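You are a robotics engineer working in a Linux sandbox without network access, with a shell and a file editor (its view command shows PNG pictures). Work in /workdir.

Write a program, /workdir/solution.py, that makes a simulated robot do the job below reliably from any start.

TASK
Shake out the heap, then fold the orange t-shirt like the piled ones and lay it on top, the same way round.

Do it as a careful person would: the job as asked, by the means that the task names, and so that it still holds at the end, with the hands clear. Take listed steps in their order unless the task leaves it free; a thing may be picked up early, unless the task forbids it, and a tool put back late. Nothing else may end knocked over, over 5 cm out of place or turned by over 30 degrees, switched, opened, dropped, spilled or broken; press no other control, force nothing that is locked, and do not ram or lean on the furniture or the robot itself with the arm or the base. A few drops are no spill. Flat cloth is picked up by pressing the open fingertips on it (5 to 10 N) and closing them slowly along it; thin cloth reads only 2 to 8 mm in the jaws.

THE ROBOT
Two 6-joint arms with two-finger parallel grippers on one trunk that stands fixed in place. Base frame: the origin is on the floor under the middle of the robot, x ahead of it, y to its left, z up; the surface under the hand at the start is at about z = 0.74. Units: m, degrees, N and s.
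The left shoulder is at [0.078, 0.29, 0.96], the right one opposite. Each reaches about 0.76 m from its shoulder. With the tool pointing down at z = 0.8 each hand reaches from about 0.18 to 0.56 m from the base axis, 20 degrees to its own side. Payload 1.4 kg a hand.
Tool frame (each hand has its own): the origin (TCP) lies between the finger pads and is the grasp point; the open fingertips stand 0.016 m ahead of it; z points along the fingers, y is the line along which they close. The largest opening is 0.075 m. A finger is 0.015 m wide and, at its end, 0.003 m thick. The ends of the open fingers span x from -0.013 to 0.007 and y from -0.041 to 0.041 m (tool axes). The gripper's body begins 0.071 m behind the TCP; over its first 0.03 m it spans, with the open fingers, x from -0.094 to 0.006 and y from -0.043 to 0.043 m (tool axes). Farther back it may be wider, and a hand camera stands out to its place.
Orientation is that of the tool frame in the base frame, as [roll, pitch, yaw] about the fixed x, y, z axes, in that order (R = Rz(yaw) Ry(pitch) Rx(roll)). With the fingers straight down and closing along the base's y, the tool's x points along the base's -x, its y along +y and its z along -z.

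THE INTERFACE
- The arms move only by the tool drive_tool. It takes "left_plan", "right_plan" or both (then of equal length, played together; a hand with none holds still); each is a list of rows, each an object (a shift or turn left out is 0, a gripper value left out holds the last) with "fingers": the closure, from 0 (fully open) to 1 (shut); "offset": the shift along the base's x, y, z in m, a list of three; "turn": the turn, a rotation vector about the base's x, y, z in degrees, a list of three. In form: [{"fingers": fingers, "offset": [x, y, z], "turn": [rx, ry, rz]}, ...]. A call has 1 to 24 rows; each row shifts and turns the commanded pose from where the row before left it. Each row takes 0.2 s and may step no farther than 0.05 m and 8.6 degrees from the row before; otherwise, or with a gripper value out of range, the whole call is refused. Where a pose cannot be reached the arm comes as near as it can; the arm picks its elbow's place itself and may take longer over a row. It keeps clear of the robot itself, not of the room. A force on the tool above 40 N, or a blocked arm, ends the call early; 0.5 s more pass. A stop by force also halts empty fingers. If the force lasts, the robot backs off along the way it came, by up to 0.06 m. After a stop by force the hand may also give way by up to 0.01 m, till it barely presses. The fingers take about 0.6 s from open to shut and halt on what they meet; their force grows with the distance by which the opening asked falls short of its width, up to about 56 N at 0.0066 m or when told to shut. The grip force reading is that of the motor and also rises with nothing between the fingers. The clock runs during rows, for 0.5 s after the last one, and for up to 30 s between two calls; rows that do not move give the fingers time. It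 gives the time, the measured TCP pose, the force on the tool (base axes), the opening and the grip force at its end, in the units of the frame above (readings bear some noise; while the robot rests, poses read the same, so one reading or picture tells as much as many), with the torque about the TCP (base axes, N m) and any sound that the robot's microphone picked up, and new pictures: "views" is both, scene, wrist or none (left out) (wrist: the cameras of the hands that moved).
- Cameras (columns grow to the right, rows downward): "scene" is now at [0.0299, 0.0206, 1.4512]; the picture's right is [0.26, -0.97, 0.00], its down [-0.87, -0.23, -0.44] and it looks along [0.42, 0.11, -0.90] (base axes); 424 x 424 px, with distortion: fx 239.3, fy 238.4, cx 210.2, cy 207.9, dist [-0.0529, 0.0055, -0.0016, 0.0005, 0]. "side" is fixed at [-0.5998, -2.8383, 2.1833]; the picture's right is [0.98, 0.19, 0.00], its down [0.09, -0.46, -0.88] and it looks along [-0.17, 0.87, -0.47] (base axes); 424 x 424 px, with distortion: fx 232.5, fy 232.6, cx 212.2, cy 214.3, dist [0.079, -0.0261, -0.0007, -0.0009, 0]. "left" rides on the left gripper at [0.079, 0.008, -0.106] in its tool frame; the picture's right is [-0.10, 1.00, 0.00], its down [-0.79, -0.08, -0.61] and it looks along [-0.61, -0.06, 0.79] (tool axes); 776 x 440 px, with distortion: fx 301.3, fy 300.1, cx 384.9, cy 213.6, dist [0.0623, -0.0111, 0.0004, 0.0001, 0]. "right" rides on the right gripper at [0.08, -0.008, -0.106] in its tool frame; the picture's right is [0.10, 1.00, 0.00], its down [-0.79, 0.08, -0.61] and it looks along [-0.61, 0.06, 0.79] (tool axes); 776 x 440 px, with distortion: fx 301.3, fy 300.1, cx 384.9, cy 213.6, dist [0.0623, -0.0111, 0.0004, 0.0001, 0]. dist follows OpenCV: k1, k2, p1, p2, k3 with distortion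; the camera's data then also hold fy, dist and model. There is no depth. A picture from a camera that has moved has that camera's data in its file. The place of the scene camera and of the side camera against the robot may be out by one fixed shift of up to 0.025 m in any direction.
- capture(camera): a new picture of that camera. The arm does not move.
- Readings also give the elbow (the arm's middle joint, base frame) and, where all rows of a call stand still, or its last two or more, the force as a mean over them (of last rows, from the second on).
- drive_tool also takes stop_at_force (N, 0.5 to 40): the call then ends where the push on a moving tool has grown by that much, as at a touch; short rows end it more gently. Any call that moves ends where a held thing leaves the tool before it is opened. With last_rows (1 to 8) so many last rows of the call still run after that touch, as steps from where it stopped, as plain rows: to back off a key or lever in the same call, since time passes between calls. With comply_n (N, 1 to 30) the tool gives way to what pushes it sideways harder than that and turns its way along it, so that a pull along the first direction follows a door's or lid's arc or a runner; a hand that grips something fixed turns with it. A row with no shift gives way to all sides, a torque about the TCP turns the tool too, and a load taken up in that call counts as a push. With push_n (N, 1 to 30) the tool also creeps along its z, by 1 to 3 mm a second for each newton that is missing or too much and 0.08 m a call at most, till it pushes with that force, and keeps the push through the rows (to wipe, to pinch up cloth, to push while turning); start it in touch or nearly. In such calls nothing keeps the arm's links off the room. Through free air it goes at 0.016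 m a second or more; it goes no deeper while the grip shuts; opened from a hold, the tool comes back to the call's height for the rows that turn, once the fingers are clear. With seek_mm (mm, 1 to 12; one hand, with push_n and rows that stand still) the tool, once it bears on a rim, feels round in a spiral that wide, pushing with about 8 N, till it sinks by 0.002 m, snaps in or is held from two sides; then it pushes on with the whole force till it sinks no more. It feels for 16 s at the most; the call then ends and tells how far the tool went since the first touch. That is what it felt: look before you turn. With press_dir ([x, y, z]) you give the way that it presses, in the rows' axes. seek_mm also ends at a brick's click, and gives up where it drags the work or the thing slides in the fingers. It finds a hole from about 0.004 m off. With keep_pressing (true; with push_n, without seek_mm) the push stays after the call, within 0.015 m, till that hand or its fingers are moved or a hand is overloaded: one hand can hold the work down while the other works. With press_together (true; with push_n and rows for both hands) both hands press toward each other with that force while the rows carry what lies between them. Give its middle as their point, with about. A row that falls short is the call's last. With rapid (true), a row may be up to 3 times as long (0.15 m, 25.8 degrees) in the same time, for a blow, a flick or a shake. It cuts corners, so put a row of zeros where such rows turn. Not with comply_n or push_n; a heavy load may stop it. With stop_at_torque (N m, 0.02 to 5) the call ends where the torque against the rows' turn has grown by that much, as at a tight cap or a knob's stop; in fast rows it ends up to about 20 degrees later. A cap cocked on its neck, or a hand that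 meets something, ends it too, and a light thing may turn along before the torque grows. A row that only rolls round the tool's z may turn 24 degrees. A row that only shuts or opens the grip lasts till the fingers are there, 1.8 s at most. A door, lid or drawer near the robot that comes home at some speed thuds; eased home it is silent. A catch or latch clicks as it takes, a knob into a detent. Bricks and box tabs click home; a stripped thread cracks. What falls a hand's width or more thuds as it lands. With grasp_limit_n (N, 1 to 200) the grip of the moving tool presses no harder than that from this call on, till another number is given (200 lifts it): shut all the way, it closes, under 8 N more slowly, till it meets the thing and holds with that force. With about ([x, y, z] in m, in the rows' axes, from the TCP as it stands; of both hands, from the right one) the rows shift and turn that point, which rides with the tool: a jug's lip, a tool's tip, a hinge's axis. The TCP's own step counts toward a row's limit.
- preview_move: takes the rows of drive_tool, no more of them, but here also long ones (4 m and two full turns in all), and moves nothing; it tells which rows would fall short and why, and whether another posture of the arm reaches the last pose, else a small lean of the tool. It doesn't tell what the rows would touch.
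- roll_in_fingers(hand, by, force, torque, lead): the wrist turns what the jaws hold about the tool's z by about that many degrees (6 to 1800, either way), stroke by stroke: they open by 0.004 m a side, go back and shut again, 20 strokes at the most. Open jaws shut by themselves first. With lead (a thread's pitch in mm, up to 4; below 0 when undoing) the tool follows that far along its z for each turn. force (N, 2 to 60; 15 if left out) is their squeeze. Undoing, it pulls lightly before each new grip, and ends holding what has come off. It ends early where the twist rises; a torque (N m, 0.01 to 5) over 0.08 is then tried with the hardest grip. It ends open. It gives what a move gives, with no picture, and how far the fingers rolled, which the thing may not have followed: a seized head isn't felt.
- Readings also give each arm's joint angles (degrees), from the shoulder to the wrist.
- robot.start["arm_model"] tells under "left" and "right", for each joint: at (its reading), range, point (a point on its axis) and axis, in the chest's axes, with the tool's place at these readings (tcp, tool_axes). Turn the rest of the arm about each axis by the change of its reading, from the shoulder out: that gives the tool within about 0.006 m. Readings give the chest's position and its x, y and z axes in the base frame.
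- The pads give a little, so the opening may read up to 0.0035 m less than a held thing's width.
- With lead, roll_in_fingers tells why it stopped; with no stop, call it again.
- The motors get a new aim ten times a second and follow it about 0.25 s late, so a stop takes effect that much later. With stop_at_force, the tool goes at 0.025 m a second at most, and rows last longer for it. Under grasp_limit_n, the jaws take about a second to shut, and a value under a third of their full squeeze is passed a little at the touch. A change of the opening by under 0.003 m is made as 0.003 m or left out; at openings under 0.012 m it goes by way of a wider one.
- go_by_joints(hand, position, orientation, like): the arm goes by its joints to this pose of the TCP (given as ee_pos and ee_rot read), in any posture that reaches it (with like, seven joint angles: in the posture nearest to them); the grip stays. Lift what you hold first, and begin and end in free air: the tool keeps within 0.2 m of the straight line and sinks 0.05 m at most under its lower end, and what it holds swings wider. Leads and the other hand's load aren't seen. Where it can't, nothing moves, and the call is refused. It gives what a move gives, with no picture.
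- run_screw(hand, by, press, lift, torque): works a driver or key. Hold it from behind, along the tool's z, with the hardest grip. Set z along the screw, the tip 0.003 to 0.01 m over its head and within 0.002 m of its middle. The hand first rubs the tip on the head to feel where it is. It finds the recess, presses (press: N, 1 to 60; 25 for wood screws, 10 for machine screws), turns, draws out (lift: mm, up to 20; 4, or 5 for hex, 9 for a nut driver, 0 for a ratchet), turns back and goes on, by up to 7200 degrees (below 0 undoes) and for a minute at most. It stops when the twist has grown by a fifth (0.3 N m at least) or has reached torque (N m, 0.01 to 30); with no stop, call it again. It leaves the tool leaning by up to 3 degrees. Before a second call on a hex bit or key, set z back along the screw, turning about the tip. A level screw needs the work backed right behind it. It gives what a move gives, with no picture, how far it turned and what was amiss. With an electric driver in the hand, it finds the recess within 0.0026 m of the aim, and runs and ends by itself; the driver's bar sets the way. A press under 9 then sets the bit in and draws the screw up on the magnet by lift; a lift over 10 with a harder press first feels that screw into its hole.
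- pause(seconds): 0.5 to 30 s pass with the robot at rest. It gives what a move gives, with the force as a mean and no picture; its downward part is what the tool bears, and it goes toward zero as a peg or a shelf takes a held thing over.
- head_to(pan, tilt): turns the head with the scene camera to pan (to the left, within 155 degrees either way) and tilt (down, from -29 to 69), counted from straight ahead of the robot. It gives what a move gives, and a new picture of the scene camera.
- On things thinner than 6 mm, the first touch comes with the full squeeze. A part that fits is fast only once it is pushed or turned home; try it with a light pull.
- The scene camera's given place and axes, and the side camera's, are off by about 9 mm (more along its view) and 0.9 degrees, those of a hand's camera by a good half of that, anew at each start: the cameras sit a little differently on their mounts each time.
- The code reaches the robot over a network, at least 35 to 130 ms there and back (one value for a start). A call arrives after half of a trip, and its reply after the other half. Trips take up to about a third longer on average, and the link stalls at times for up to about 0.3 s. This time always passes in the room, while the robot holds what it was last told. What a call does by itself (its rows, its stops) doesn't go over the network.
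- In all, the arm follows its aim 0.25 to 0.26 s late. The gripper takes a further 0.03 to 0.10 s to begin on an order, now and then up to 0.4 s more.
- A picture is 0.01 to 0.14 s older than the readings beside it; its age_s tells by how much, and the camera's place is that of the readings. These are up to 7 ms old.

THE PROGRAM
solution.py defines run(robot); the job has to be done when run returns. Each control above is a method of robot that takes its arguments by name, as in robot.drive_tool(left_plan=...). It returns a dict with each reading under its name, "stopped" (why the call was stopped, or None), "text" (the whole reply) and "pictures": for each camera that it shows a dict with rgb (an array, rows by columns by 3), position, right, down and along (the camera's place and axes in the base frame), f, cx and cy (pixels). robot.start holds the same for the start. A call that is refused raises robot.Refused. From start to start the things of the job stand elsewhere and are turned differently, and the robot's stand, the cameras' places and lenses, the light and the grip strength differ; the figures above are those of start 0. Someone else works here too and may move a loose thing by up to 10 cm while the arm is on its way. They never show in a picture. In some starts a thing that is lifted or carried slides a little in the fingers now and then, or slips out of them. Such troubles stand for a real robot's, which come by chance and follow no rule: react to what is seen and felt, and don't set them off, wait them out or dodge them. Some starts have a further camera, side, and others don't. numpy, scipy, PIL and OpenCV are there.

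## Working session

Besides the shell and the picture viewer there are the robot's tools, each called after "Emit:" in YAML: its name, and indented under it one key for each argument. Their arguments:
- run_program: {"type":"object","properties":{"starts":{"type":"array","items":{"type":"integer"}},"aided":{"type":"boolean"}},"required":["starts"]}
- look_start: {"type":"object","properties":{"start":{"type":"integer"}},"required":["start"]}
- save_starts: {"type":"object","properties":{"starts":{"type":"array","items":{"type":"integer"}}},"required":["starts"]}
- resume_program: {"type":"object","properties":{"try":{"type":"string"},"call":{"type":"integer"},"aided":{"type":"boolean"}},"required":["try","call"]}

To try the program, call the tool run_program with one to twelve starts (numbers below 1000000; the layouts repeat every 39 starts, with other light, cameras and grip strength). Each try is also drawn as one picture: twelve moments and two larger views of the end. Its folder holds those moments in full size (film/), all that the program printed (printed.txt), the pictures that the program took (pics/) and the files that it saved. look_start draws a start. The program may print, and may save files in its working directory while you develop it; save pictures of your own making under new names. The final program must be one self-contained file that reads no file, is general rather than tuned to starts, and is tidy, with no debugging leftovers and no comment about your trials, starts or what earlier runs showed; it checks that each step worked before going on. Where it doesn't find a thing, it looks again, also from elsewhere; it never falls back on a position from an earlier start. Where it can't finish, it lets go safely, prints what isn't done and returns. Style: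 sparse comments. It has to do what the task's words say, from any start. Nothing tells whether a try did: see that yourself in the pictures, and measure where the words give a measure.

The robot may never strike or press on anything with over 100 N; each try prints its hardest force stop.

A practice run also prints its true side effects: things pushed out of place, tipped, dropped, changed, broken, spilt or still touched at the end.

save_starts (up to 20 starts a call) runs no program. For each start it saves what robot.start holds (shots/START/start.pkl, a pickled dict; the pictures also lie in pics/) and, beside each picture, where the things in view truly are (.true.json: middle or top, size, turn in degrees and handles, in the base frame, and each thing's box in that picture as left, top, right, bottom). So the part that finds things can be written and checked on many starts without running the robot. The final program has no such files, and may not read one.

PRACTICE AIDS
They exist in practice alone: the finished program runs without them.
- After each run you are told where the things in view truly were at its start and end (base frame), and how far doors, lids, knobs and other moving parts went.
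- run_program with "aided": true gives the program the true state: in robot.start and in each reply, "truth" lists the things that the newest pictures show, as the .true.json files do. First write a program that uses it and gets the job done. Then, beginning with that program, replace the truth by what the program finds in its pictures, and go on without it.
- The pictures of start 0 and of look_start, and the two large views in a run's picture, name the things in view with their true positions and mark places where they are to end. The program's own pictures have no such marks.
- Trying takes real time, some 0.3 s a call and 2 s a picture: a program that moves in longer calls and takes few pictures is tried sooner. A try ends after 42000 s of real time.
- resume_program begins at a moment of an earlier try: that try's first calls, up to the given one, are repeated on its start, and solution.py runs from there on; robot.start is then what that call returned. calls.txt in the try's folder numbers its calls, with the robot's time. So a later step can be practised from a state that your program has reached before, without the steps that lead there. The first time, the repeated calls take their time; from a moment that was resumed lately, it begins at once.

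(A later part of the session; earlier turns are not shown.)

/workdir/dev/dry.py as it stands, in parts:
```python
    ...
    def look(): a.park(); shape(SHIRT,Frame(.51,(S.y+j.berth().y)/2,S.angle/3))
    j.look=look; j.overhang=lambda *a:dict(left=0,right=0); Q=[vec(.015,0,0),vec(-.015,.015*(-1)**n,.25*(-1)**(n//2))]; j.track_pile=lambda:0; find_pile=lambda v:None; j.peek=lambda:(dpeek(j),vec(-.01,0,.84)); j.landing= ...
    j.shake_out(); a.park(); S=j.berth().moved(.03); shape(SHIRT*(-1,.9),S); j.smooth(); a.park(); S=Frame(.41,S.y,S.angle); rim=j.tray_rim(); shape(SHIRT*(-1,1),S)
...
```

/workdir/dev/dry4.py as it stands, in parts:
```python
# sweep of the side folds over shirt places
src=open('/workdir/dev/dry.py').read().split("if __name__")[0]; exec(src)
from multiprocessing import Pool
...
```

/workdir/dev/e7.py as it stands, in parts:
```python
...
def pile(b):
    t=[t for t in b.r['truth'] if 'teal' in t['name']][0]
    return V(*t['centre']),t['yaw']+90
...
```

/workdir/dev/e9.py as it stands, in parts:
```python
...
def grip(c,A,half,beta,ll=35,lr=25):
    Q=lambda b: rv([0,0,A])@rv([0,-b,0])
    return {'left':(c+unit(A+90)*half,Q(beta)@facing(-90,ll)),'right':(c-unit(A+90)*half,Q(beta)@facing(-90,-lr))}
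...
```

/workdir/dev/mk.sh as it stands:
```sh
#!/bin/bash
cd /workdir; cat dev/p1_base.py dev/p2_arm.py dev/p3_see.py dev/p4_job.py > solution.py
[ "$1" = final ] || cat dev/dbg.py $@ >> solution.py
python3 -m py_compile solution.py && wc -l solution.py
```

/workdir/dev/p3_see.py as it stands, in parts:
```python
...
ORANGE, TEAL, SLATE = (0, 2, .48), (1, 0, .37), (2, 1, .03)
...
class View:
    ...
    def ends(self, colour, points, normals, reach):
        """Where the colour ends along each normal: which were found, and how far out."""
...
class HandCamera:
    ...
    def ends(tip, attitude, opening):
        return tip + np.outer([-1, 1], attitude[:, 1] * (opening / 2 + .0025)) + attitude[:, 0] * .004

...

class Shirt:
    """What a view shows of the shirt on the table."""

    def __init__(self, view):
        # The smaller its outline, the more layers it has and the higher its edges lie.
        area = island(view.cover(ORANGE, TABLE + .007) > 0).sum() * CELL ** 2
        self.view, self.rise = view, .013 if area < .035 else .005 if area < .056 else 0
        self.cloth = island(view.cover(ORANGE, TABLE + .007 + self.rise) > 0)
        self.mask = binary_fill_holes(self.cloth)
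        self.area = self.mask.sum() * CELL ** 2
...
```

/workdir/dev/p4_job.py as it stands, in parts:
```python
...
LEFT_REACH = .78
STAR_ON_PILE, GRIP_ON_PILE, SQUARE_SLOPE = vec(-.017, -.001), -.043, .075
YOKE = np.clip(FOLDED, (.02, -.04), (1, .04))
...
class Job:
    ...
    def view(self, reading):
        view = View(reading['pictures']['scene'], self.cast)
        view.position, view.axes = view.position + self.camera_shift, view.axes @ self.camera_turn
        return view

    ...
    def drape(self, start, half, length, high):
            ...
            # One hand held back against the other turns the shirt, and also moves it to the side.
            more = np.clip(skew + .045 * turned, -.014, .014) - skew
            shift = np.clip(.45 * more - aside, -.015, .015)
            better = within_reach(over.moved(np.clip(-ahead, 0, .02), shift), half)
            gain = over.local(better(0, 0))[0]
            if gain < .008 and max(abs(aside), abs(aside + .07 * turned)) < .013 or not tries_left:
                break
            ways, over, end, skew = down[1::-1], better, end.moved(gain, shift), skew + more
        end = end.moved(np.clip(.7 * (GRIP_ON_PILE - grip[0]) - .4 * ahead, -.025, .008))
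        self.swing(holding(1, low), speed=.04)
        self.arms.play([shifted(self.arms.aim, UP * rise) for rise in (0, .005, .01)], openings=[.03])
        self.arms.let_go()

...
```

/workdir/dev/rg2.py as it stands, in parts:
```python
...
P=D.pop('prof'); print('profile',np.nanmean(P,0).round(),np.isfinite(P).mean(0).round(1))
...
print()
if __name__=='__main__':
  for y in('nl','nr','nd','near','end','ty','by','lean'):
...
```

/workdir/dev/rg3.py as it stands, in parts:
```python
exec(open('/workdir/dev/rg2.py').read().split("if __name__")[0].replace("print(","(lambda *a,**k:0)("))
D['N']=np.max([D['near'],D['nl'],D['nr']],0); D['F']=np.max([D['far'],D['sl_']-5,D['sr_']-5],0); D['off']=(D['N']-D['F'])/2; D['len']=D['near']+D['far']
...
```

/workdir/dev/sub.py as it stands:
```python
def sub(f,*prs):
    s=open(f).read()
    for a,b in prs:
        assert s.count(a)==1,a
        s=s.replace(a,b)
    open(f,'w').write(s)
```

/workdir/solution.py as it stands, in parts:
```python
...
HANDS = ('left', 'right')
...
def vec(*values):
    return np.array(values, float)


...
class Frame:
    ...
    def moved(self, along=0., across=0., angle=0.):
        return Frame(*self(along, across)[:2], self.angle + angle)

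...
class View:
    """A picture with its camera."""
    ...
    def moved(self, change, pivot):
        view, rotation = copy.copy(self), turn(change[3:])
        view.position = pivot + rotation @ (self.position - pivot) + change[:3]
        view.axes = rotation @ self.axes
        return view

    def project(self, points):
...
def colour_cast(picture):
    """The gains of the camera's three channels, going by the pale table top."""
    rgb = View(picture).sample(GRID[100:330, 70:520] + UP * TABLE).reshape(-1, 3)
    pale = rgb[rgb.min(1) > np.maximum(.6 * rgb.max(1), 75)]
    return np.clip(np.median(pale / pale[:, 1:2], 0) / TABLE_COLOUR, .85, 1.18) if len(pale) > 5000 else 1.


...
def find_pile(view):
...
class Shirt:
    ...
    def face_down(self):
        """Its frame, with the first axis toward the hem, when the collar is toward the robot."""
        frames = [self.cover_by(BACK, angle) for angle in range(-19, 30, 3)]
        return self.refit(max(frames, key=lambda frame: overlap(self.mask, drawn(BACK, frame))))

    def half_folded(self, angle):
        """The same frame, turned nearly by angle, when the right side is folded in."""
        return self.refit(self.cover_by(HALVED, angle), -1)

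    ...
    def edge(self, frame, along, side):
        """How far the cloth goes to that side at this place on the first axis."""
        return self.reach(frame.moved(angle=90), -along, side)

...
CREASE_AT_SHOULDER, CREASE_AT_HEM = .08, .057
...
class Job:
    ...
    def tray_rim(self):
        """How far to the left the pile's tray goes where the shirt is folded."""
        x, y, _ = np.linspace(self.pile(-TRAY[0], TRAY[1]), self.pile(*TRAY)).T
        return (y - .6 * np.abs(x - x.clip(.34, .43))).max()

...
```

```bash
cd /workdir; cat > dev/rg4.py <<'E'
exec(open('/workdir/dev/rg2.py').read().split("if __name__")[0].replace("print(","(lambda *a,**k:0)("))
D['rot']=(D['lean']/95+D['nd']/80-D['sd']/100)/3*100
for y in('lean','nd','sd','rot','left','right'):
  for fs in(('sl',),('sl','pull'),('sl','aside','pull')):
    X=np.c_[tuple(D[f] for f in fs)+(np.ones(len(O)),)]; k=np.isfinite(X).all(1)&np.isfinite(D[y]); b=np.linalg.lstsq(X[k],D[y][k],rcond=None)[0]
    print(y,fs,b.round(2),round(np.std(X[k]@b-D[y][k]),1),'mean %.1f sd %.1f new %.1f'%(D[y].mean(),D[y].std(),D[y][new].mean()))
for r in sorted({o['name'][:3] for o in O}):
    k=np.array([o['name'][:3]==r for o in O]); print(r,k.sum(),{y:round(float(np.nanmean(D[y][k])),1) for y in('sl','lean','nd','sd','rot','left','right','nl','nr','far','pull','fm','star')})
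E
python dev/rg4.py 2>/dev/null
```

```text
lean ('sl',) [0.43 1.5 ] 6.8 mean 2.9 sd 7.8 new 4.5
lean ('sl', 'pull') [0.43 0.24 1.02] 6.8 mean 2.9 sd 7.8 new 4.5
lean ('sl', 'aside', 'pull') [ 0.44 -0.11  0.28  1.15] 6.7 mean 2.9 sd 7.8 new 4.5
nd ('sl',) [ 0.22 -1.21] 6.6 mean -0.5 sd 6.9 new 2.5
nd ('sl', 'pull') [ 0.22  0.5  -2.22] 6.4 mean -0.5 sd 6.9 new 2.5
nd ('sl', 'aside', 'pull') [ 0.22  0.03  0.48 -2.25] 6.4 mean -0.5 sd 6.9 new 2.5
sd ('sl',) [-0.54  4.11] 6.5 mean 2.3 sd 8.1 new 2.1
sd ('sl', 'pull') [-0.55 -0.06  4.23] 6.5 mean 2.3 sd 8.1 new 2.1
sd ('sl', 'aside', 'pull') [-0.56  0.12 -0.11  4.08] 6.5 mean 2.3 sd 8.1 new 2.1
rot ('sl',) [ 0.42 -1.35] 5.0 mean 0.1 sd 6.2 new 1.9
rot ('sl', 'pull') [ 0.42  0.31 -1.98] 4.9 mean 0.1 sd 6.2 new 1.9
rot ('sl', 'aside', 'pull') [ 0.43 -0.07  0.34 -1.89] 4.8 mean 0.1 sd 6.2 new 1.9
left ('sl',) [0.28 2.24] 8.5 mean 3.2 sd 8.9 new 3.1
left ('sl', 'pull') [0.29 0.39 1.44] 8.4 mean 3.2 sd 8.9 new 3.1
left ('sl', 'aside', 'pull') [0.25 0.37 0.23 0.99] 8.0 mean 3.2 sd 8.9 new 3.1
right ('sl',) [-0.22  0.18] 7.4 mean -0.6 sd 7.6 new 0.4
right ('sl', 'pull') [-0.22 -0.09  0.37] 7.3 mean -0.6 sd 7.6 new 0.4
right ('sl', 'aside', 'pull') [-0.19 -0.34  0.05  0.79] 6.9 mean -0.6 sd 7.6 new 0.4
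059 12 {'sl': 1.5, 'lean': -1.9, 'nd': -4.2, 'sd': 6.4, 'rot': -4.5, 'left': 2.9, 'right': 0.8, 'nl': 4.7, 'nr': 8.9, 'far': -5.1, 'pull': 0.4, 'fm': -65.9, 'star': -20.2}
060 11 {'sl': 3.6, 'lean': 2.0, 'nd': -1.6, 'sd': 6.0, 'rot': -2.0, 'left': -0.5, 'right': 0.2, 'nl': 2.1, 'nr': 3.7, 'far': -2.6, 'pull': 0.0, 'fm': -62.5, 'star': -17.5}
061 12 {'sl': 1.0, 'lean': -3.6, 'nd': -1.6, 'sd': 1.5, 'rot': -2.4, 'left': 6.2, 'right': -2.8, 'nl': 9.2, 'nr': 10.9, 'far': -7.1, 'pull': 0.0, 'fm': -63.1, 'star': -16.3}
062 12 {'sl': 4.7, 'lean': 7.2, 'nd': 2.5, 'sd': -0.4, 'rot': 3.7, 'left': 5.0, 'right': -3.0, 'nl': 1.1, 'nr': -1.4, 'far': -1.5, 'pull': 1.7, 'fm': -55.3, 'star': -9.5}
063 12 {'sl': 3.7, 'lean': 4.7, 'nd': -0.6, 'sd': -0.1, 'rot': 1.4, 'left': 5.4, 'right': -1.0, 'nl': 4.7, 'nr': 5.3, 'far': -6.9, 'pull': 2.4, 'fm': -62.4, 'star': -15.2}
064 12 {'sl': 7.2, 'lean': 3.7, 'nd': -0.0, 'sd': 0.5, 'rot': 1.1, 'left': 5.2, 'right': -1.7, 'nl': -6.1, 'nr': -6.1, 'far': 1.4, 'pull': 3.8, 'fm': -53.7, 'star': -9.1}
065 12 {'sl': 2.7, 'lean': 4.3, 'nd': -4.0, 'sd': 3.3, 'rot': -1.3, 'left': -1.7, 'right': 1.1, 'nl': -1.8, 'nr': 2.3, 'far': -3.2, 'pull': 1.4, 'fm': -58.4, 'star': -12.5}
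066 11 {'sl': 6.0, 'lean': 3.7, 'nd': -0.2, 'sd': 1.7, 'rot': 0.6, 'left': 3.0, 'right': 0.3, 'nl': -4.2, 'nr': -3.9, 'far': -2.2, 'pull': 0.4, 'fm': -56.0, 'star': -14.2}
068 12 {'sl': 1.5, 'lean': 2.8, 'nd': 0.8, 'sd': 3.0, 'rot': 0.3, 'left': 2.1, 'right': -1.7, 'nl': -1.3, 'nr': -2.1, 'far': -0.1, 'pull': 5.2, 'fm': -54.2, 'star': -12.3}
069 12 {'sl': 1.7, 'lean': 6.2, 'nd': 4.1, 'sd': 1.2, 'rot': 3.5, 'left': 4.0, 'right': 2.4, 'nl': 6.8, 'nr': 2.7, 'far': -6.6, 'pull': 4.4, 'fm': -59.1, 'star': -15.5}
```

```bash
cd /workdir; cat > dev/rg5.py <<'E'
exec(open('/workdir/dev/rg3.py').read().split("for y in")[0])
D['med']=np.nanmedian(P[:,:11],1); D['med2']=np.nanmedian(P[:,3:11],1); D['med3']=np.nanmedian(P[:,6:11],1); D['mean']=np.nanmean(P[:,:11],1);D['mn']=np.nanpercentile(P[:,:11],25,axis=1)
for y in('N','off'):
  for f in('hand','fm','med','med2','med3','mean','mn'):
    fs=('star',f,'pull'); X=np.c_[tuple(D[f] for f in fs)+(np.ones(len(O)),)]; k=np.isfinite(X).all(1)&np.isfinite(D[y]); b=np.linalg.lstsq(X[k],D[y][k],rcond=None)[0]
    print(y,fs,b.round(2),round(np.std(X[k]@b-D[y][k]),2),k.sum(),'mean %.1f new %.1f'%(np.nanmean(D[f]),np.nanmean(D[f][new])),'res new %.1f±%.1f'%((D[y]-X@b)[new].mean(),(D[y]-X@b)[new].std()))
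print(np.sort(D['med2']-D['hand']).round())
E
python dev/rg5.py 2>/dev/null
```

```text
N ('star', 'hand', 'pull') [ -0.46  -0.52   0.7  -24.65] 7.9 118 mean -40.7 new -37.9 res new -0.6±9.0
N ('star', 'fm', 'pull') [ -0.28  -0.74   0.69 -44.84] 7.46 118 mean -59.1 new -56.6 res new -0.2±6.8
N ('star', 'med', 'pull') [ -0.25  -0.8    0.76 -46.85] 7.16 118 mean -58.0 new -55.0 res new 0.2±6.6
N ('star', 'med2', 'pull') [ -0.24  -0.8    0.7  -48.29] 7.25 118 mean -59.8 new -57.4 res new -0.2±6.6
N ('star', 'med3', 'pull') [ -0.24  -0.72   0.49 -44.21] 7.55 118 mean -61.4 new -60.1 res new -0.6±6.8
N ('star', 'mean', 'pull') [ -0.25  -0.8    0.71 -46.93] 7.19 118 mean -57.9 new -55.4 res new -0.2±6.6
N ('star', 'mn', 'pull') [ -0.25  -0.75   0.61 -46.22] 7.5 118 mean -61.3 new -59.3 res new -0.3±6.7
off ('star', 'hand', 'pull') [ -0.55  -0.33   0.77 -20.59] 5.95 118 mean -40.7 new -37.9 res new -1.0±5.9
off ('star', 'fm', 'pull') [ -0.44  -0.47   0.76 -33.67] 5.7 118 mean -59.1 new -56.6 res new -0.8±4.5
off ('star', 'med', 'pull') [ -0.42  -0.51   0.81 -34.85] 5.55 118 mean -58.0 new -55.0 res new -0.6±4.4
off ('star', 'med2', 'pull') [ -0.41  -0.52   0.78 -36.44] 5.55 118 mean -59.8 new -57.4 res new -0.8±4.3
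off ('star', 'med3', 'pull') [ -0.41  -0.48   0.65 -34.32] 5.67 118 mean -61.4 new -60.1 res new -1.1±4.5
off ('star', 'mean', 'pull') [ -0.42  -0.51   0.78 -35.08] 5.55 118 mean -57.9 new -55.4 res new -0.8±4.4
off ('star', 'mn', 'pull') [ -0.42  -0.49   0.72 -35.12] 5.69 118 mean -61.3 new -59.3 res new -0.9±4.4
[-35. -35. -34. -31. -31. -30. -29. -29. -29. -28. -28. -27. -27. -27.
 -27. -27. -27. -27. -26. -26. -25. -25. -25. -25. -24. -24. -24. -24.
 -24. -24. -23. -23. -23. -23. -23. -23. -22. -22. -22. -22. -21. -21.
 -21. -21. -21. -21. -21. -21. -20. -20. -20. -20. -20. -20. -19. -19.
 -19. -19. -19. -19. -19. -19. -18. -18. -18. -18. -18. -18. -18. -18.
 -18. -17. -17. -17. -17. -17. -17. -17. -17. -17. -16. -16. -16. -15.
 -15. -15. -15. -14. -14. -14. -14. -13. -13. -13. -13. -13. -13. -13.
 -13. -12. -12. -12. -11. -11. -11. -11. -11. -10. -10. -10. -10.  -9.
  -8.  -7.  -7.  -6.  -5.  -5.]
```

```bash
cd /workdir; python - <<'E'
exec(open('dev/sub.py').read())
sub('dev/p3_see.py',('''class Shirt:
''','''def fold_edge(view, pile, grip):
    """Where the fold ends on the pile's first axis, to the left of the hand that holds it at grip."""
    points = np.array([pile(-.06, grip[1] + across, grip[2]) for across in np.linspace(.012, .072, 11)])
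    found, offsets = view.ends(ORANGE, points, points * 0 - pile.axes[0], .05)
    return -.06 - np.median(offsets[found]) if found.sum() > 5 else grip[0] - .017


class Shirt:
'''))
sub('dev/p4_job.py',('STAR_ON_PILE, GRIP_ON_PILE, SQUARE_SLOPE = vec(-.017, -.001), -.043, .075','STAR_ON_PILE, FOLD_ON_PILE, SQUARE_SLOPE = vec(-.017, -.001), -.054, .035'),
('np.clip(.7 * (GRIP_ON_PILE - grip[0]) - .4 * ahead, -.025, .008)','np.clip(.63 * (FOLD_ON_PILE - fold_edge(view, self.pile, grip)) - .5 * ahead, -.025, .01)'))
sub('dev/dry.py',('find_pile=lambda v:None;','find_pile=lambda v:None; fold_edge=lambda *a:-.07;'))
E
python dev/dry.py 0 3 7; dev/mk.sh final; awk 'length>120' solution.py; wc -l solution.py; python -c "import ast;ast.parse(open('solution.py').read())"
```

```text
0 t 185 {}
3 t 200 {}
7 t 202 {}
1337 solution.py
1337 solution.py
```

Emit:
run_program:
  starts: [497,498,499,500,501,502,503,504,505,506,507,508]

```text
start 497: the program ran to its end; ended at 337 s after 134 calls; force stops 0; side effects: none; picture: runs/070_start497/film.png
truly, at the start (base frame, m): orange baby t-shirt middle [0.403, 0.232, 0.742], its own corners (two of the hem, then the upper outer ends) [[0.278, 0.42, 0.742], [0.187, 0.167, 0.744], [0.415, 0.005, 0.743], [0.557, 0.399, 0.743]], the middle of its top edge [0.555, 0.177, 0.742], 100% lying open; folded teal t-shirt middle [0.385, -0.164, 0.794], turned -76.0 degrees; folded blue t-shirt middle [0.389, -0.157, 0.774], turned -75.0 degrees; folded cream t-shirt middle [0.387, -0.16, 0.754], turned -76.0 degrees; clothes tray middle [0.386, -0.163, 0.746], turned -76.0 degrees
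truly, at the end (base frame, m): orange baby t-shirt middle [0.387, -0.154, 0.818], its own corners (two of the hem, then the upper outer ends) [[0.418, -0.056, 0.806], [0.449, -0.17, 0.81], [0.423, -0.179, 0.825], [0.411, -0.082, 0.811]], the middle of its top edge [0.477, -0.168, 0.803], 28% lying open
Not done: the shirt sticks out beyond the pile

start 498: the program ran to its end; ended at 267 s after 107 calls; force stops 0; side effects: none; picture: runs/070_start498/film.png
truly, at the start (base frame, m): orange baby t-shirt middle [0.396, 0.023, 0.742], its own corners (two of the hem, then the upper outer ends) [[0.25, 0.196, 0.742], [0.188, -0.066, 0.744], [0.434, -0.2, 0.743], [0.53, 0.206, 0.743]], the middle of its top edge [0.553, -0.014, 0.742], 100% lying open; folded teal t-shirt middle [0.285, -0.333, 0.794], turned -87.0 degrees; folded blue t-shirt middle [0.29, -0.33, 0.774], turned -86.0 degrees; folded cream t-shirt middle [0.287, -0.334, 0.754], turned -88.0 degrees; clothes tray middle [0.286, -0.333, 0.746], turned -87.0 degrees
truly, at the end (base frame, m): orange baby t-shirt middle [0.277, -0.331, 0.818], its own corners (two of the hem, then the upper outer ends) [[0.327, -0.308, 0.813], [0.346, -0.369, 0.815], [0.303, -0.326, 0.823], [0.291, -0.334, 0.813]], the middle of its top edge [0.375, -0.337, 0.804], 31% lying open; folded teal t-shirt middle [0.285, -0.333, 0.794], turned -87.0 degrees; folded blue t-shirt middle [0.29, -0.33, 0.774], turned -86.0 degrees; folded cream t-shirt middle [0.287, -0.334, 0.754], turned -88.0 degrees; clothes tray middle [0.286, -0.333, 0.746], turned -87.0 degrees

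start 499: the program ran to its end; ended at 308 s after 116 calls; force stops 0; side effects: none; picture: runs/070_start499/film.png
truly, at the start (base frame, m): orange baby t-shirt middle [0.448, 0.187, 0.742], its own corners (two of the hem, then the upper outer ends) [[0.231, 0.25, 0.742], [0.325, -0.002, 0.744], [0.603, 0.022, 0.743], [0.458, 0.414, 0.743]], the middle of its top edge [0.599, 0.243, 0.742], 100% lying open; folded teal t-shirt middle [0.344, -0.213, 0.794], turned -79.0 degrees; folded blue t-shirt middle [0.348, -0.205, 0.774], turned -78.0 degrees; folded cream t-shirt middle [0.346, -0.209, 0.754], turned -79.0 degrees; clothes tray middle [0.345, -0.212, 0.746], turned -79.0 degrees
truly, at the end (base frame, m): orange baby t-shirt middle [0.333, -0.214, 0.818], its own corners (two of the hem, then the upper outer ends) [[0.375, -0.177, 0.811], [0.393, -0.255, 0.809], [0.37, -0.25, 0.814], [0.358, -0.218, 0.809]], the middle of its top edge [0.436, -0.192, 0.801], 30% lying open; folded teal t-shirt middle [0.344, -0.213, 0.794], turned -79.0 degrees; folded blue t-shirt middle [0.348, -0.205, 0.774], turned -78.0 degrees

start 500: the program ran to its end; ended at 264 s after 108 calls; force stops 0; side effects: none; picture: runs/070_start500/film.png
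truly, at the start (base frame, m): orange baby t-shirt middle [0.428, 0.046, 0.742], its own corners (two of the hem, then the upper outer ends) [[0.211, 0.111, 0.742], [0.303, -0.142, 0.744], [0.582, -0.12, 0.743], [0.439, 0.273, 0.743]], the middle of its top edge [0.58, 0.101, 0.742], 100% lying open; folded teal t-shirt middle [0.352, -0.393, 0.794], turned -81.0 degrees; folded blue t-shirt middle [0.356, -0.386, 0.774], turned -80.0 degrees; folded cream t-shirt middle [0.354, -0.39, 0.754], turned -81.0 degrees; clothes tray middle [0.353, -0.392, 0.746], turned -81.0 degrees
truly, at the end (base frame, m): orange baby t-shirt middle [0.351, -0.386, 0.817], its own corners (two of the hem, then the upper outer ends) [[0.396, -0.358, 0.813], [0.417, -0.439, 0.809], [0.364, -0.376, 0.818], [0.378, -0.341, 0.813]], the middle of its top edge [0.447, -0.384, 0.792], 30% lying open; folded teal t-shirt middle [0.352, -0.393, 0.794], turned -81.0 degrees; folded blue t-shirt middle [0.356, -0.386, 0.774], turned -80.0 degrees; folded cream t-shirt middle [0.354, -0.39, 0.754], turned -81.0 degrees; clothes tray middle [0.353, -0.392, 0.746], turned -81.0 degrees

start 501: the program ran to its end; ended at 257 s after 104 calls; force stops 0; side effects: none; picture: runs/070_start501/film.png
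truly, at the start (base frame, m): orange baby t-shirt middle [0.385, 0.068, 0.742], its own corners (two of the hem, then the upper outer ends) [[0.234, 0.237, 0.742], [0.18, -0.027, 0.744], [0.43, -0.154, 0.743], [0.513, 0.256, 0.743]], the middle of its top edge [0.543, 0.036, 0.742], 100% lying open; folded teal t-shirt middle [0.299, -0.385, 0.794], turned -90.0 degrees; folded blue t-shirt middle [0.303, -0.383, 0.774], turned -89.0 degrees; folded cream t-shirt middle [0.299, -0.387, 0.754], turned -91.0 degrees; clothes tray middle [0.3, -0.384, 0.746], turned -90.0 degrees
truly, at the end (base frame, m): orange baby t-shirt middle [0.281, -0.391, 0.819], its own corners (two of the hem, then the upper outer ends) [[0.316, -0.374, 0.809], [0.338, -0.403, 0.808], [0.299, -0.377, 0.827], [0.283, -0.365, 0.813]], the middle of its top edge [0.385, -0.382, 0.806], 30% lying open; folded teal t-shirt middle [0.299, -0.385, 0.794], turned -90.0 degrees; folded blue t-shirt middle [0.303, -0.383, 0.774], turned -89.0 degrees; folded cream t-shirt middle [0.299, -0.387, 0.754], turned -91.0 degrees; clothes tray middle [0.3, -0.384, 0.746], turned -90.0 degrees

start 502: the program ran to its end; ended at 262 s after 106 calls; force stops 0; side effects: none; picture: runs/070_start502/film.png
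truly, at the start (base frame, m): orange baby t-shirt middle [0.371, 0.065, 0.742], its own corners (two of the hem, then the upper outer ends) [[0.182, 0.191, 0.742], [0.195, -0.078, 0.744], [0.468, -0.139, 0.743], [0.448, 0.278, 0.743]], the middle of its top edge [0.531, 0.073, 0.742], 100% lying open; folded teal t-shirt middle [0.328, -0.349, 0.794], turned -81.0 degrees; folded blue t-shirt middle [0.332, -0.342, 0.774], turned -81.0 degrees; folded cream t-shirt middle [0.33, -0.345, 0.754], turned -82.0 degrees; clothes tray middle [0.329, -0.348, 0.746], turned -81.0 degrees
truly, at the end (base frame, m): orange baby t-shirt middle [0.325, -0.346, 0.818], its own corners (two of the hem, then the upper outer ends) [[0.393, -0.306, 0.816], [0.401, -0.378, 0.806], [0.342, -0.335, 0.814], [0.335, -0.301, 0.813]], the middle of its top edge [0.414, -0.335, 0.804], 27% lying open; folded teal t-shirt middle [0.328, -0.349, 0.794], turned -81.0 degrees; folded blue t-shirt middle [0.332, -0.342, 0.774], turned -81.0 degrees; folded cream t-shirt middle [0.33, -0.345, 0.754], turned -82.0 degrees; clothes tray middle [0.329, -0.348, 0.746], turned -81.0 degrees

start 503: the program ran to its end; ended at 327 s after 126 calls; force stops 0; side effects: none; picture: runs/070_start503/film.png
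truly, at the start (base frame, m): orange baby t-shirt middle [0.382, 0.26, 0.742], its own corners (two of the hem, then the upper outer ends) [[0.196, 0.389, 0.742], [0.205, 0.12, 0.744], [0.477, 0.054, 0.743], [0.463, 0.472, 0.743]], the middle of its top edge [0.543, 0.266, 0.742], 100% lying open; folded teal t-shirt middle [0.398, -0.169, 0.794], turned -84.0 degrees; folded blue t-shirt middle [0.403, -0.163, 0.774], turned -83.0 degrees; folded cream t-shirt middle [0.401, -0.168, 0.754], turned -85.0 degrees; clothes tray middle [0.399, -0.168, 0.746], turned -84.0 degrees
truly, at the end (base frame, m): orange baby t-shirt middle [0.375, -0.172, 0.817], its own corners (two of the hem, then the upper outer ends) [[0.427, -0.129, 0.806], [0.439, -0.188, 0.812], [0.388, -0.143, 0.823], [0.395, -0.106, 0.817]], the middle of its top edge [0.478, -0.168, 0.806], 28% lying open

start 504: the program ran to its end; ended at 281 s after 114 calls; force stops 0; side effects: none; picture: runs/070_start504/film.png
truly, at the start (base frame, m): orange baby t-shirt middle [0.429, 0.245, 0.742], its own corners (two of the hem, then the upper outer ends) [[0.262, 0.398, 0.742], [0.234, 0.13, 0.744], [0.494, 0.028, 0.743], [0.538, 0.443, 0.743]], the middle of its top edge [0.589, 0.228, 0.742], 100% lying open; folded teal t-shirt middle [0.412, -0.208, 0.794], turned -59.0 degrees; folded blue t-shirt middle [0.413, -0.207, 0.774], turned -59.0 degrees; folded cream t-shirt middle [0.412, -0.21, 0.754], turned -60.0 degrees; clothes tray middle [0.412, -0.207, 0.746], turned -59.0 degrees
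truly, at the end (base frame, m): orange baby t-shirt middle [0.406, -0.211, 0.817], its own corners (two of the hem, then the upper outer ends) [[0.432, -0.166, 0.808], [0.468, -0.209, 0.812], [0.428, -0.163, 0.826], [0.449, -0.18, 0.805]], the middle of its top edge [0.5, -0.175, 0.799], 31% lying open

start 505: the program ran to its end; ended at 270 s after 110 calls; force stops 0; side effects: none; picture: runs/070_start505/film.png
truly, at the start (base frame, m): orange baby t-shirt middle [0.428, 0.211, 0.742], its own corners (two of the hem, then the upper outer ends) [[0.247, 0.348, 0.742], [0.244, 0.079, 0.744], [0.513, 0.001, 0.743], [0.518, 0.419, 0.743]], the middle of its top edge [0.588, 0.209, 0.742], 100% lying open; folded teal t-shirt middle [0.434, -0.241, 0.794], turned -88.0 degrees; folded blue t-shirt middle [0.439, -0.238, 0.774], turned -87.0 degrees; folded cream t-shirt middle [0.436, -0.242, 0.754], turned -88.0 degrees; clothes tray middle [0.435, -0.241, 0.746], turned -88.0 degrees
truly, at the end (base frame, m): orange baby t-shirt middle [0.427, -0.242, 0.818], its own corners (two of the hem, then the upper outer ends) [[0.472, -0.215, 0.808], [0.47, -0.301, 0.806], [0.463, -0.229, 0.822], [0.447, -0.237, 0.809]], the middle of its top edge [0.527, -0.242, 0.799], 31% lying open

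start 506: the program ran to its end; ended at 271 s after 113 calls; force stops 0; side effects: none; picture: runs/070_start506/film.png
truly, at the start (base frame, m): orange baby t-shirt middle [0.462, 0.041, 0.742], its own corners (two of the hem, then the upper outer ends) [[0.275, 0.17, 0.742], [0.284, -0.099, 0.744], [0.556, -0.165, 0.743], [0.543, 0.253, 0.743]], the middle of its top edge [0.622, 0.046, 0.742], 100% lying open; folded teal t-shirt middle [0.375, -0.368, 0.794], turned -89.0 degrees; folded blue t-shirt middle [0.379, -0.366, 0.774], turned -89.0 degrees; folded cream t-shirt middle [0.376, -0.37, 0.754], turned -90.0 degrees; clothes tray middle [0.376, -0.367, 0.746], turned -89.0 degrees
truly, at the end (base frame, m): orange baby t-shirt middle [0.365, -0.372, 0.818], its own corners (two of the hem, then the upper outer ends) [[0.409, -0.366, 0.806], [0.428, -0.425, 0.813], [0.381, -0.36, 0.828], [0.357, -0.347, 0.815]], the middle of its top edge [0.469, -0.354, 0.801], 31% lying open; folded teal t-shirt middle [0.375, -0.368, 0.794], turned -89.0 degrees; folded blue t-shirt middle [0.379, -0.366, 0.774], turned -89.0 degrees; folded cream t-shirt middle [0.375, -0.37, 0.754], turned -90.0 degrees; clothes tray middle [0.376, -0.367, 0.746], turned -89.0 degrees

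start 507: the program ran to its end; ended at 238 s after 97 calls; force stops 0; side effects: none; picture: runs/070_start507/film.png
truly, at the start (base frame, m): orange baby t-shirt middle [0.484, 0.076, 0.742], its own corners (two of the hem, then the upper outer ends) [[0.283, 0.18, 0.742], [0.325, -0.085, 0.744], [0.602, -0.117, 0.743], [0.538, 0.296, 0.743]], the middle of its top edge [0.643, 0.1, 0.742], 100% lying open; folded teal t-shirt middle [0.426, -0.403, 0.794], turned -96.0 degrees; folded blue t-shirt middle [0.429, -0.406, 0.774], turned -96.0 degrees; folded cream t-shirt middle [0.426, -0.41, 0.754], turned -97.0 degrees; clothes tray middle [0.428, -0.403, 0.746], turned -96.0 degrees
truly, at the end (base frame, m): orange baby t-shirt middle [0.415, -0.4, 0.818], its own corners (two of the hem, then the upper outer ends) [[0.47, -0.38, 0.809], [0.463, -0.458, 0.812], [0.445, -0.387, 0.83], [0.431, -0.398, 0.815]], the middle of its top edge [0.506, -0.423, 0.806], 30% lying open; folded teal t-shirt middle [0.426, -0.403, 0.794], turned -96.0 degrees; folded blue t-shirt middle [0.429, -0.406, 0.774], turned -96.0 degrees; folded cream t-shirt middle [0.426, -0.41, 0.754], turned -97.0 degrees; clothes tray middle [0.428, -0.403, 0.746], turned -96.0 degrees

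start 508: the program ran to its end; ended at 250 s after 104 calls; force stops 0; side effects: none; picture: runs/070_start508/film.png
truly, at the start (base frame, m): orange baby t-shirt middle [0.498, 0.038, 0.742], its own corners (two of the hem, then the upper outer ends) [[0.31, 0.165, 0.742], [0.321, -0.104, 0.744], [0.594, -0.167, 0.743], [0.576, 0.251, 0.743]], the middle of its top edge [0.658, 0.045, 0.742], 100% lying open; folded teal t-shirt middle [0.431, -0.394, 0.794], turned -63.0 degrees; folded blue t-shirt middle [0.433, -0.39, 0.774], turned -63.0 degrees; folded cream t-shirt middle [0.432, -0.393, 0.754], turned -64.0 degrees; clothes tray middle [0.432, -0.393, 0.746], turned -63.0 degrees
truly, at the end (base frame, m): orange baby t-shirt middle [0.43, -0.392, 0.819], its own corners (two of the hem, then the upper outer ends) [[0.456, -0.342, 0.808], [0.496, -0.384, 0.814], [0.442, -0.381, 0.829], [0.436, -0.377, 0.814]], the middle of its top edge [0.522, -0.371, 0.801], 29% lying open; folded teal t-shirt middle [0.431, -0.394, 0.794], turned -63.0 degrees; folded blue t-shirt middle [0.433, -0.39, 0.774], turned -63.0 degrees; folded cream t-shirt middle [0.432, -0.393, 0.754], turned -64.0 degrees; clothes tray middle [0.432, -0.393, 0.746], turned -63.0 degrees
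```

```bash
cd /workdir; for i in 2 3 4; do cp dev/p${i}_$( [ $i = 2 ] && echo arm || ([ $i = 3 ] && echo see || echo job)).py dev/p${i}_070.py; done; python dev/fin.py 070 497 498 499 500 501 502 503 504 505 506 507 508
```

```text
 497 beyond near -10 far   1 right -11 left  19 | size 167 x 166 (176 x 158) fill 0.82 turn  -5 star [-19.  -8.] Not done: the shirt sticks out beyond the pile; 
 498 beyond near   2 far   2 right   1 left   7 | size 179 x 166 (176 x 158) fill 0.89 turn  -3 star [-26.  -0.] 
 499 beyond near   8 far  -1 right  -1 left   1 | size 183 x 158 (176 x 158) fill 0.87 turn   8 star [-24.   1.] 
 500 beyond near  -5 far   3 right   3 left   4 | size 175 x 165 (176 x 158) fill 0.84 turn -10 star [-11.   8.] 
 501 beyond near  10 far   6 right  10 left   3 | size 191 x 171 (176 x 158) fill 0.85 turn   8 star [-26.  -9.] 
 502 beyond near  -6 far  -7 right  -4 left  -3 | size 164 x 152 (176 x 158) fill 0.91 turn   4 star [-28.   2.] 
 503 beyond near  21 far  -8 right   2 left  -7 | size 189 x 153 (176 x 158) fill 0.91 turn   1 star [-42. -11.] 
 504 beyond near   2 far   4 right   1 left   1 | size 182 x 159 (176 x 158) fill 0.89 turn  -4 star [-24.  -2.] 
 505 beyond near  -2 far  -8 right   5 left  -1 | size 166 x 161 (176 x 158) fill 0.91 turn  -2 star [-22.   1.] 
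 506 beyond near   2 far  -5 right   2 left   1 | size 173 x 161 (176 x 158) fill 0.89 turn   2 star [-20.   3.] 
 507 beyond near   1 far  -8 right  10 left  -0 | size 169 x 168 (176 x 158) fill 0.90 turn  -3 star [-34.   2.] 
 508 beyond near  -4 far   2 right  -5 left  -1 | size 174 x 152 (176 x 158) fill 0.89 turn  -3 star [-21.  -7.] 
```

View /workdir/m.png

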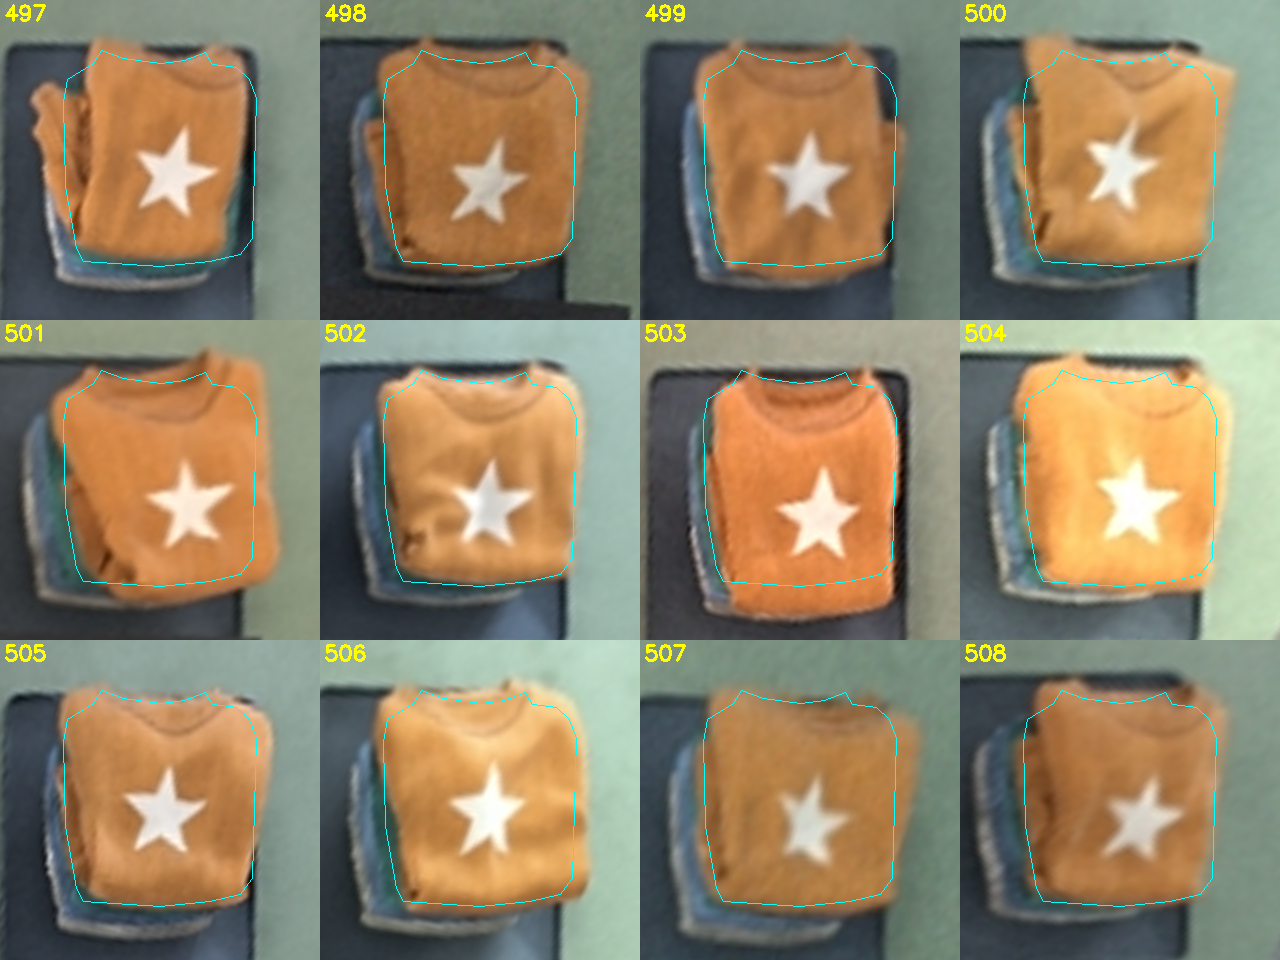

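```bash
cd /workdir; cat dev/sq.py; ls runs/070_start497/pics/*.png | sed 's/.*\///' | tr '\n' ' '; echo; ls runs/070_start503/pics/*.png | sed 's/.*\///' | tr '\n' ' '; cat dev/sp.py | head -30
```

```text
# sq.py dir first last: rectified scene pictures of a final-build run
import sys,glob,json
exec(''.join(open('/workdir/dev/'+f).read() for f in ('p1_base.py','p2_arm.py','p3_see.py','p4_job.py')))
from PIL import Image
def load(f):
    p=json.load(open(f[:-4]+'.json')); p['rgb']=np.array(Image.open(f).convert('RGB')); return p
tiles=[]
for a in sys.argv[1:]:
    d,lo,hi=a.split(':')
    for f in sorted(glob.glob('/workdir/runs/'+d+'/pics/*_scene.png')):
        k=int(f.split('/')[-1][:3])
        if not int(lo)<=k<=int(hi): continue
        p=load(f); v=View(p); n=260
        x,y=np.meshgrid(np.linspace(.72,.24,n),np.linspace(.32,-.16,n)+float(__import__("os").environ.get("Y",0)),indexing='ij')
        im=cv2.remap(p['rgb'],v.project(np.dstack([x,y,0*x+.755])).astype(np.float32),None,cv2.INTER_CUBIC)
        cv2.putText(im,d[9:]+':%d'%k,(4,16),0,.5,(255,255,0),1); tiles.append(im)
    while len(tiles)%6: tiles.append(tiles[0]*0)
Image.fromarray(np.vstack([np.hstack(tiles[i:i+6]) for i in range(0,len(tiles),6)])).save('/workdir/m.png')
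000_left.png 000_right.png 000_scene.png 000_side.png 002_scene.png 003_left.png 003_right.png 007_scene.png 017_scene.png 021_left.png 021_right.png 021_scene.png 022_left.png 022_right.png 022_scene.png 024_left.png 024_right.png 027_left.png 027_right.png 035_scene.png 045_scene.png 049_left.png 049_right.png 049_scene.png 050_left.png 050_right.png 050_scene.png 052_left.png 052_right.png 055_left.png 055_right.png 068_scene.png 077_scene.png 080_left.png 080_right.png 080_scene.png 082_left.png 082_right.png 084_left.png 084_right.png 087_scene.png 091_scene.png 094_left.png 094_right.png 094_scene.png 096_left.png 096_right.png 098_left.png 098_right.png 101_scene.png 105_scene.png 108_left.png 108_right.png 108_scene.png 110_left.png 110_right.png 121_scene.png 124_left.png 124_right.png 124_scene.png 126_left.png 126_right.png 129_scene.png 132_left.png 132_right.png 137_left.png 137_right.png 144_scene.png 158_scene.png 
000_left.png 000_right.png 000_scene.png 000_side.png 002_scene.png 003_left.png 003_right.png 007_scene.png 017_scene.png 021_left.png 021_right.png 021_scene.png 022_left.png 022_right.png 022_scene.png 024_left.png 024_right.png 027_left.png 027_right.png 040_scene.png 051_scene.png 055_left.png 055_right.png 055_scene.png 057_left.png 057_right.png 060_left.png 060_right.png 063_scene.png 068_scene.png 071_left.png 071_right.png 071_scene.png 073_left.png 073_right.png 075_left.png 075_right.png 078_scene.png 082_scene.png 085_left.png 085_right.png 085_scene.png 087_left.png 087_right.png 099_scene.png 102_left.png 102_right.png 102_scene.png 110_scene.png 113_left.png 113_right.png 113_scene.png 115_left.png 115_right.png 117_left.png 117_right.png 120_scene.png 123_left.png 123_right.png 128_left.png 128_right.png 136_scene.png 150_scene.png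 # sp.py dirs: strip and packet of final-build runs
import sys,glob,json
exec(''.join(open('/workdir/dev/'+f).read() for f in ('p1_base.py','p2_arm.py','p3_see.py','p4_job.py')))
from PIL import Image
from multiprocessing import Pool
def load(f):
    p=json.load(open(f[:-4]+'.json')); p['rgb']=np.array(Image.open(f).convert('RGB')); return p
def one(d):
    fs=sorted(glob.glob(d+'/pics/*_scene.png')); ims=[]; fr=None; txt=''
    for f in fs[4:]:
        if glob.glob(f.replace('scene','left')): continue
        p=load(f); v=View(p); sh=Shirt(v)
        if sh.area<.01 or not sh.rise: continue
        try: st=sh.state(5 if fr is None else fr.angle)
        except Exception: continue
        if st==STRIP and not ims: fr,l,w=sh.box(5); txt='%.0f %.0f %.0f'%tuple(1e3*(sh.edge(fr,a,1)-sh.edge(fr,a,-1)) for a in (l-.03,0,.06-l)); fr=fr.moved(-l); top=.36
        elif st==PACKET and len(ims)==1: top=.21
        else: continue
        a,b=np.meshgrid(np.arange(top,-.015,-.001),np.arange(.11,-.11,-.001),indexing='ij')
        ims.append(cv2.remap(p['rgb'],v.project(fr.world(np.dstack([a,b,0*a+(.752 if top>.3 else .757)]))).astype(np.float32),None,cv2.INTER_CUBIC))
    if len(ims)<2: return np.zeros((480,176,3),np.uint8)
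    im=cv2.resize(np.vstack(ims),(176,480),interpolation=cv2.INTER_AREA); cv2.putText(im,d.split('start')[1]+': '+txt,(2,12),0,.45,(255,255,0),1); return im
with Pool(4) as p: T=p.map(one,sys.argv[1:])
n=8 if len(T)>12 else 6
while len(T)%n: T.append(T[0]*0)
Image.fromarray(np.vstack([np.hstack(T[i:i+n]) for i in range(0,len(T),n)])).save('/workdir/m.png')
```

```bash
cd /workdir; Y=.1 python dev/sq.py 070_start497:7:129
```

```text
(no output)
```

View /workdir/m.png

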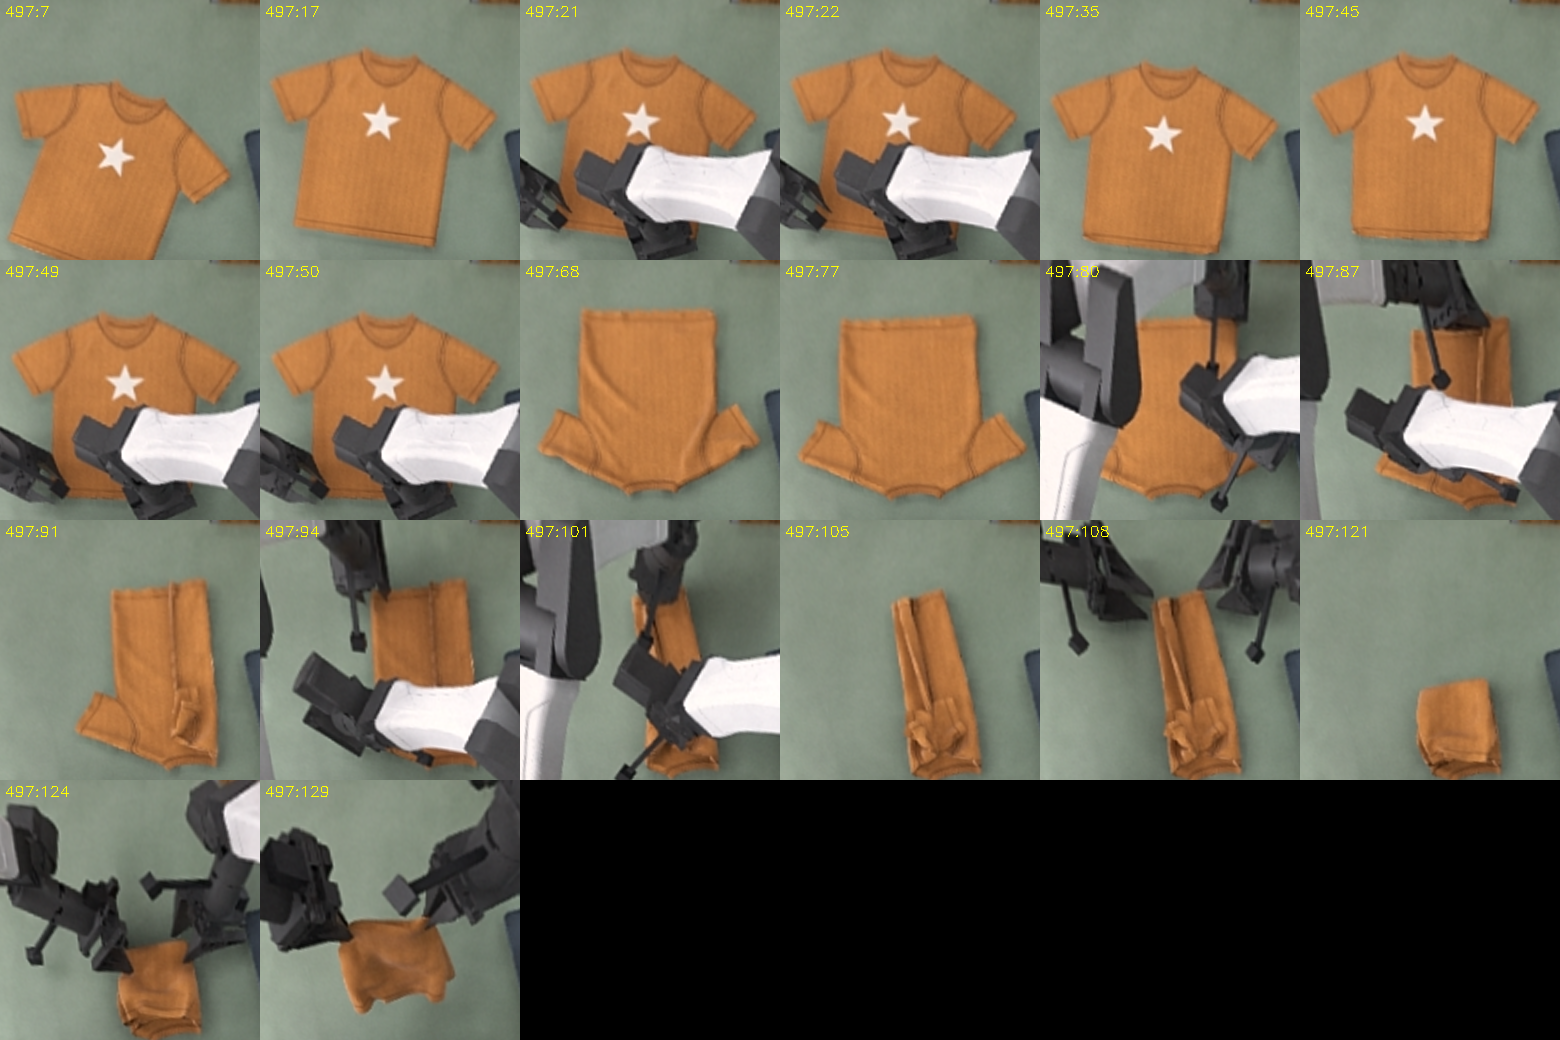

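```bash
cd /workdir; cat > dev/t497.py <<'E'
import sys,glob,json
exec(open('/workdir/solution.py').read())
from PIL import Image
def load(f):
    p=json.load(open(f[:-4]+'.json')); p['rgb']=np.array(Image.open(f).convert('RGB')); return p
d='/workdir/runs/070_start497/pics/'
V=lambda k:View(load(d+'%03d_scene.png'%k),colour_cast(load(d+'091_scene.png')))
j=Job.__new__(Job); j.pile=find_pile(V(91)); sh=Shirt(V(91)); b0=Shirt(V(77)).face_down(); back=sh.half_folded(b0.angle)
print('pile',j.pile.x,j.pile.y,j.pile.angle,'rim',j.tray_rim(),'b0',b0.x,b0.y,b0.angle,'back',back.x,back.y,back.angle)
lack = np.clip(sh.edge(back, .18, -1) + CREASE_AT_HEM - .003, 0, .01); print('lack',lack,'edges',[(round(sh.edge(back,a,-1),3),round(sh.edge(back,a,1),3)) for a in(-.08,.05,.18)])
back = back.moved(-.08, 0, np.degrees(lack / .26)).moved(.08); shift=max(j.tray_rim() + .165 - back(-.08, 0)[1], 0); print('shift',shift)
s2=Shirt(V(105)); print('after',[(round(s2.edge(back,a,-1),3),round(s2.edge(back,a,1),3)) for a in(-.08,.05,.16)])
ims=[]
for k in(91,94,101,105):
    p=load(d+'%03d_scene.png'%k); v=View(p); n=400
    x,y=np.meshgrid(np.linspace(.66,.22,n),np.linspace(.36,-.08,n),indexing='ij')
    ims.append(cv2.remap(p['rgb'],v.project(np.dstack([x,y,0*x+.75])).astype(np.float32),None,cv2.INTER_CUBIC))
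row2=[cv2.resize(load(d+'%03d_%s.png'%(k,h))['rgb'],(533,302)) for h in HANDS for k in(94,96,98)]
Image.fromarray(np.vstack([np.hstack(ims)[:,:1599],np.hstack(row2[:3]),np.hstack(row2[3:])])).save('/workdir/m.png')
E
python dev/t497.py; sed -n 76,92p runs/070_start497/calls.txt | cut -c1-300
```

```text
pile 0.3755784454340393 -0.17365116170646427 14.687877615435497 rim -0.04177556296603484 b0 0.4195952284826645 0.1798849797846881 2.974638393504449 back 0.40155478378021603 0.07515851058990725 3.1610652764062195
lack 0.006574416300295603 edges [(np.float64(-0.051), np.float64(0.173)), (np.float64(-0.052), np.float64(0.134)), (np.float64(-0.047), np.float64(0.131))]
shift 0.0524773674519466
after [(np.float64(-0.016), np.float64(0.114)), (np.float64(-0.0), np.float64(0.116)), (np.float64(0.02), np.float64(0.122))]
76 202.5 s drive_tool
77 203.8 s drive_tool
78 208.2 s drive_tool
79 210.3 s drive_tool
80 216.3 s drive_tool
81 217.5 s drive_tool
82 219.6 s drive_tool
83 224.2 s drive_tool
84 224.3 s capture
85 229.6 s drive_tool
86 230.6 s drive_tool
87 234.4 s drive_tool
88 235.7 s drive_tool
89 239.1 s drive_tool
90 240.1 s drive_tool
91 241.7 s drive_tool
92 244.1 s drive_tool
```

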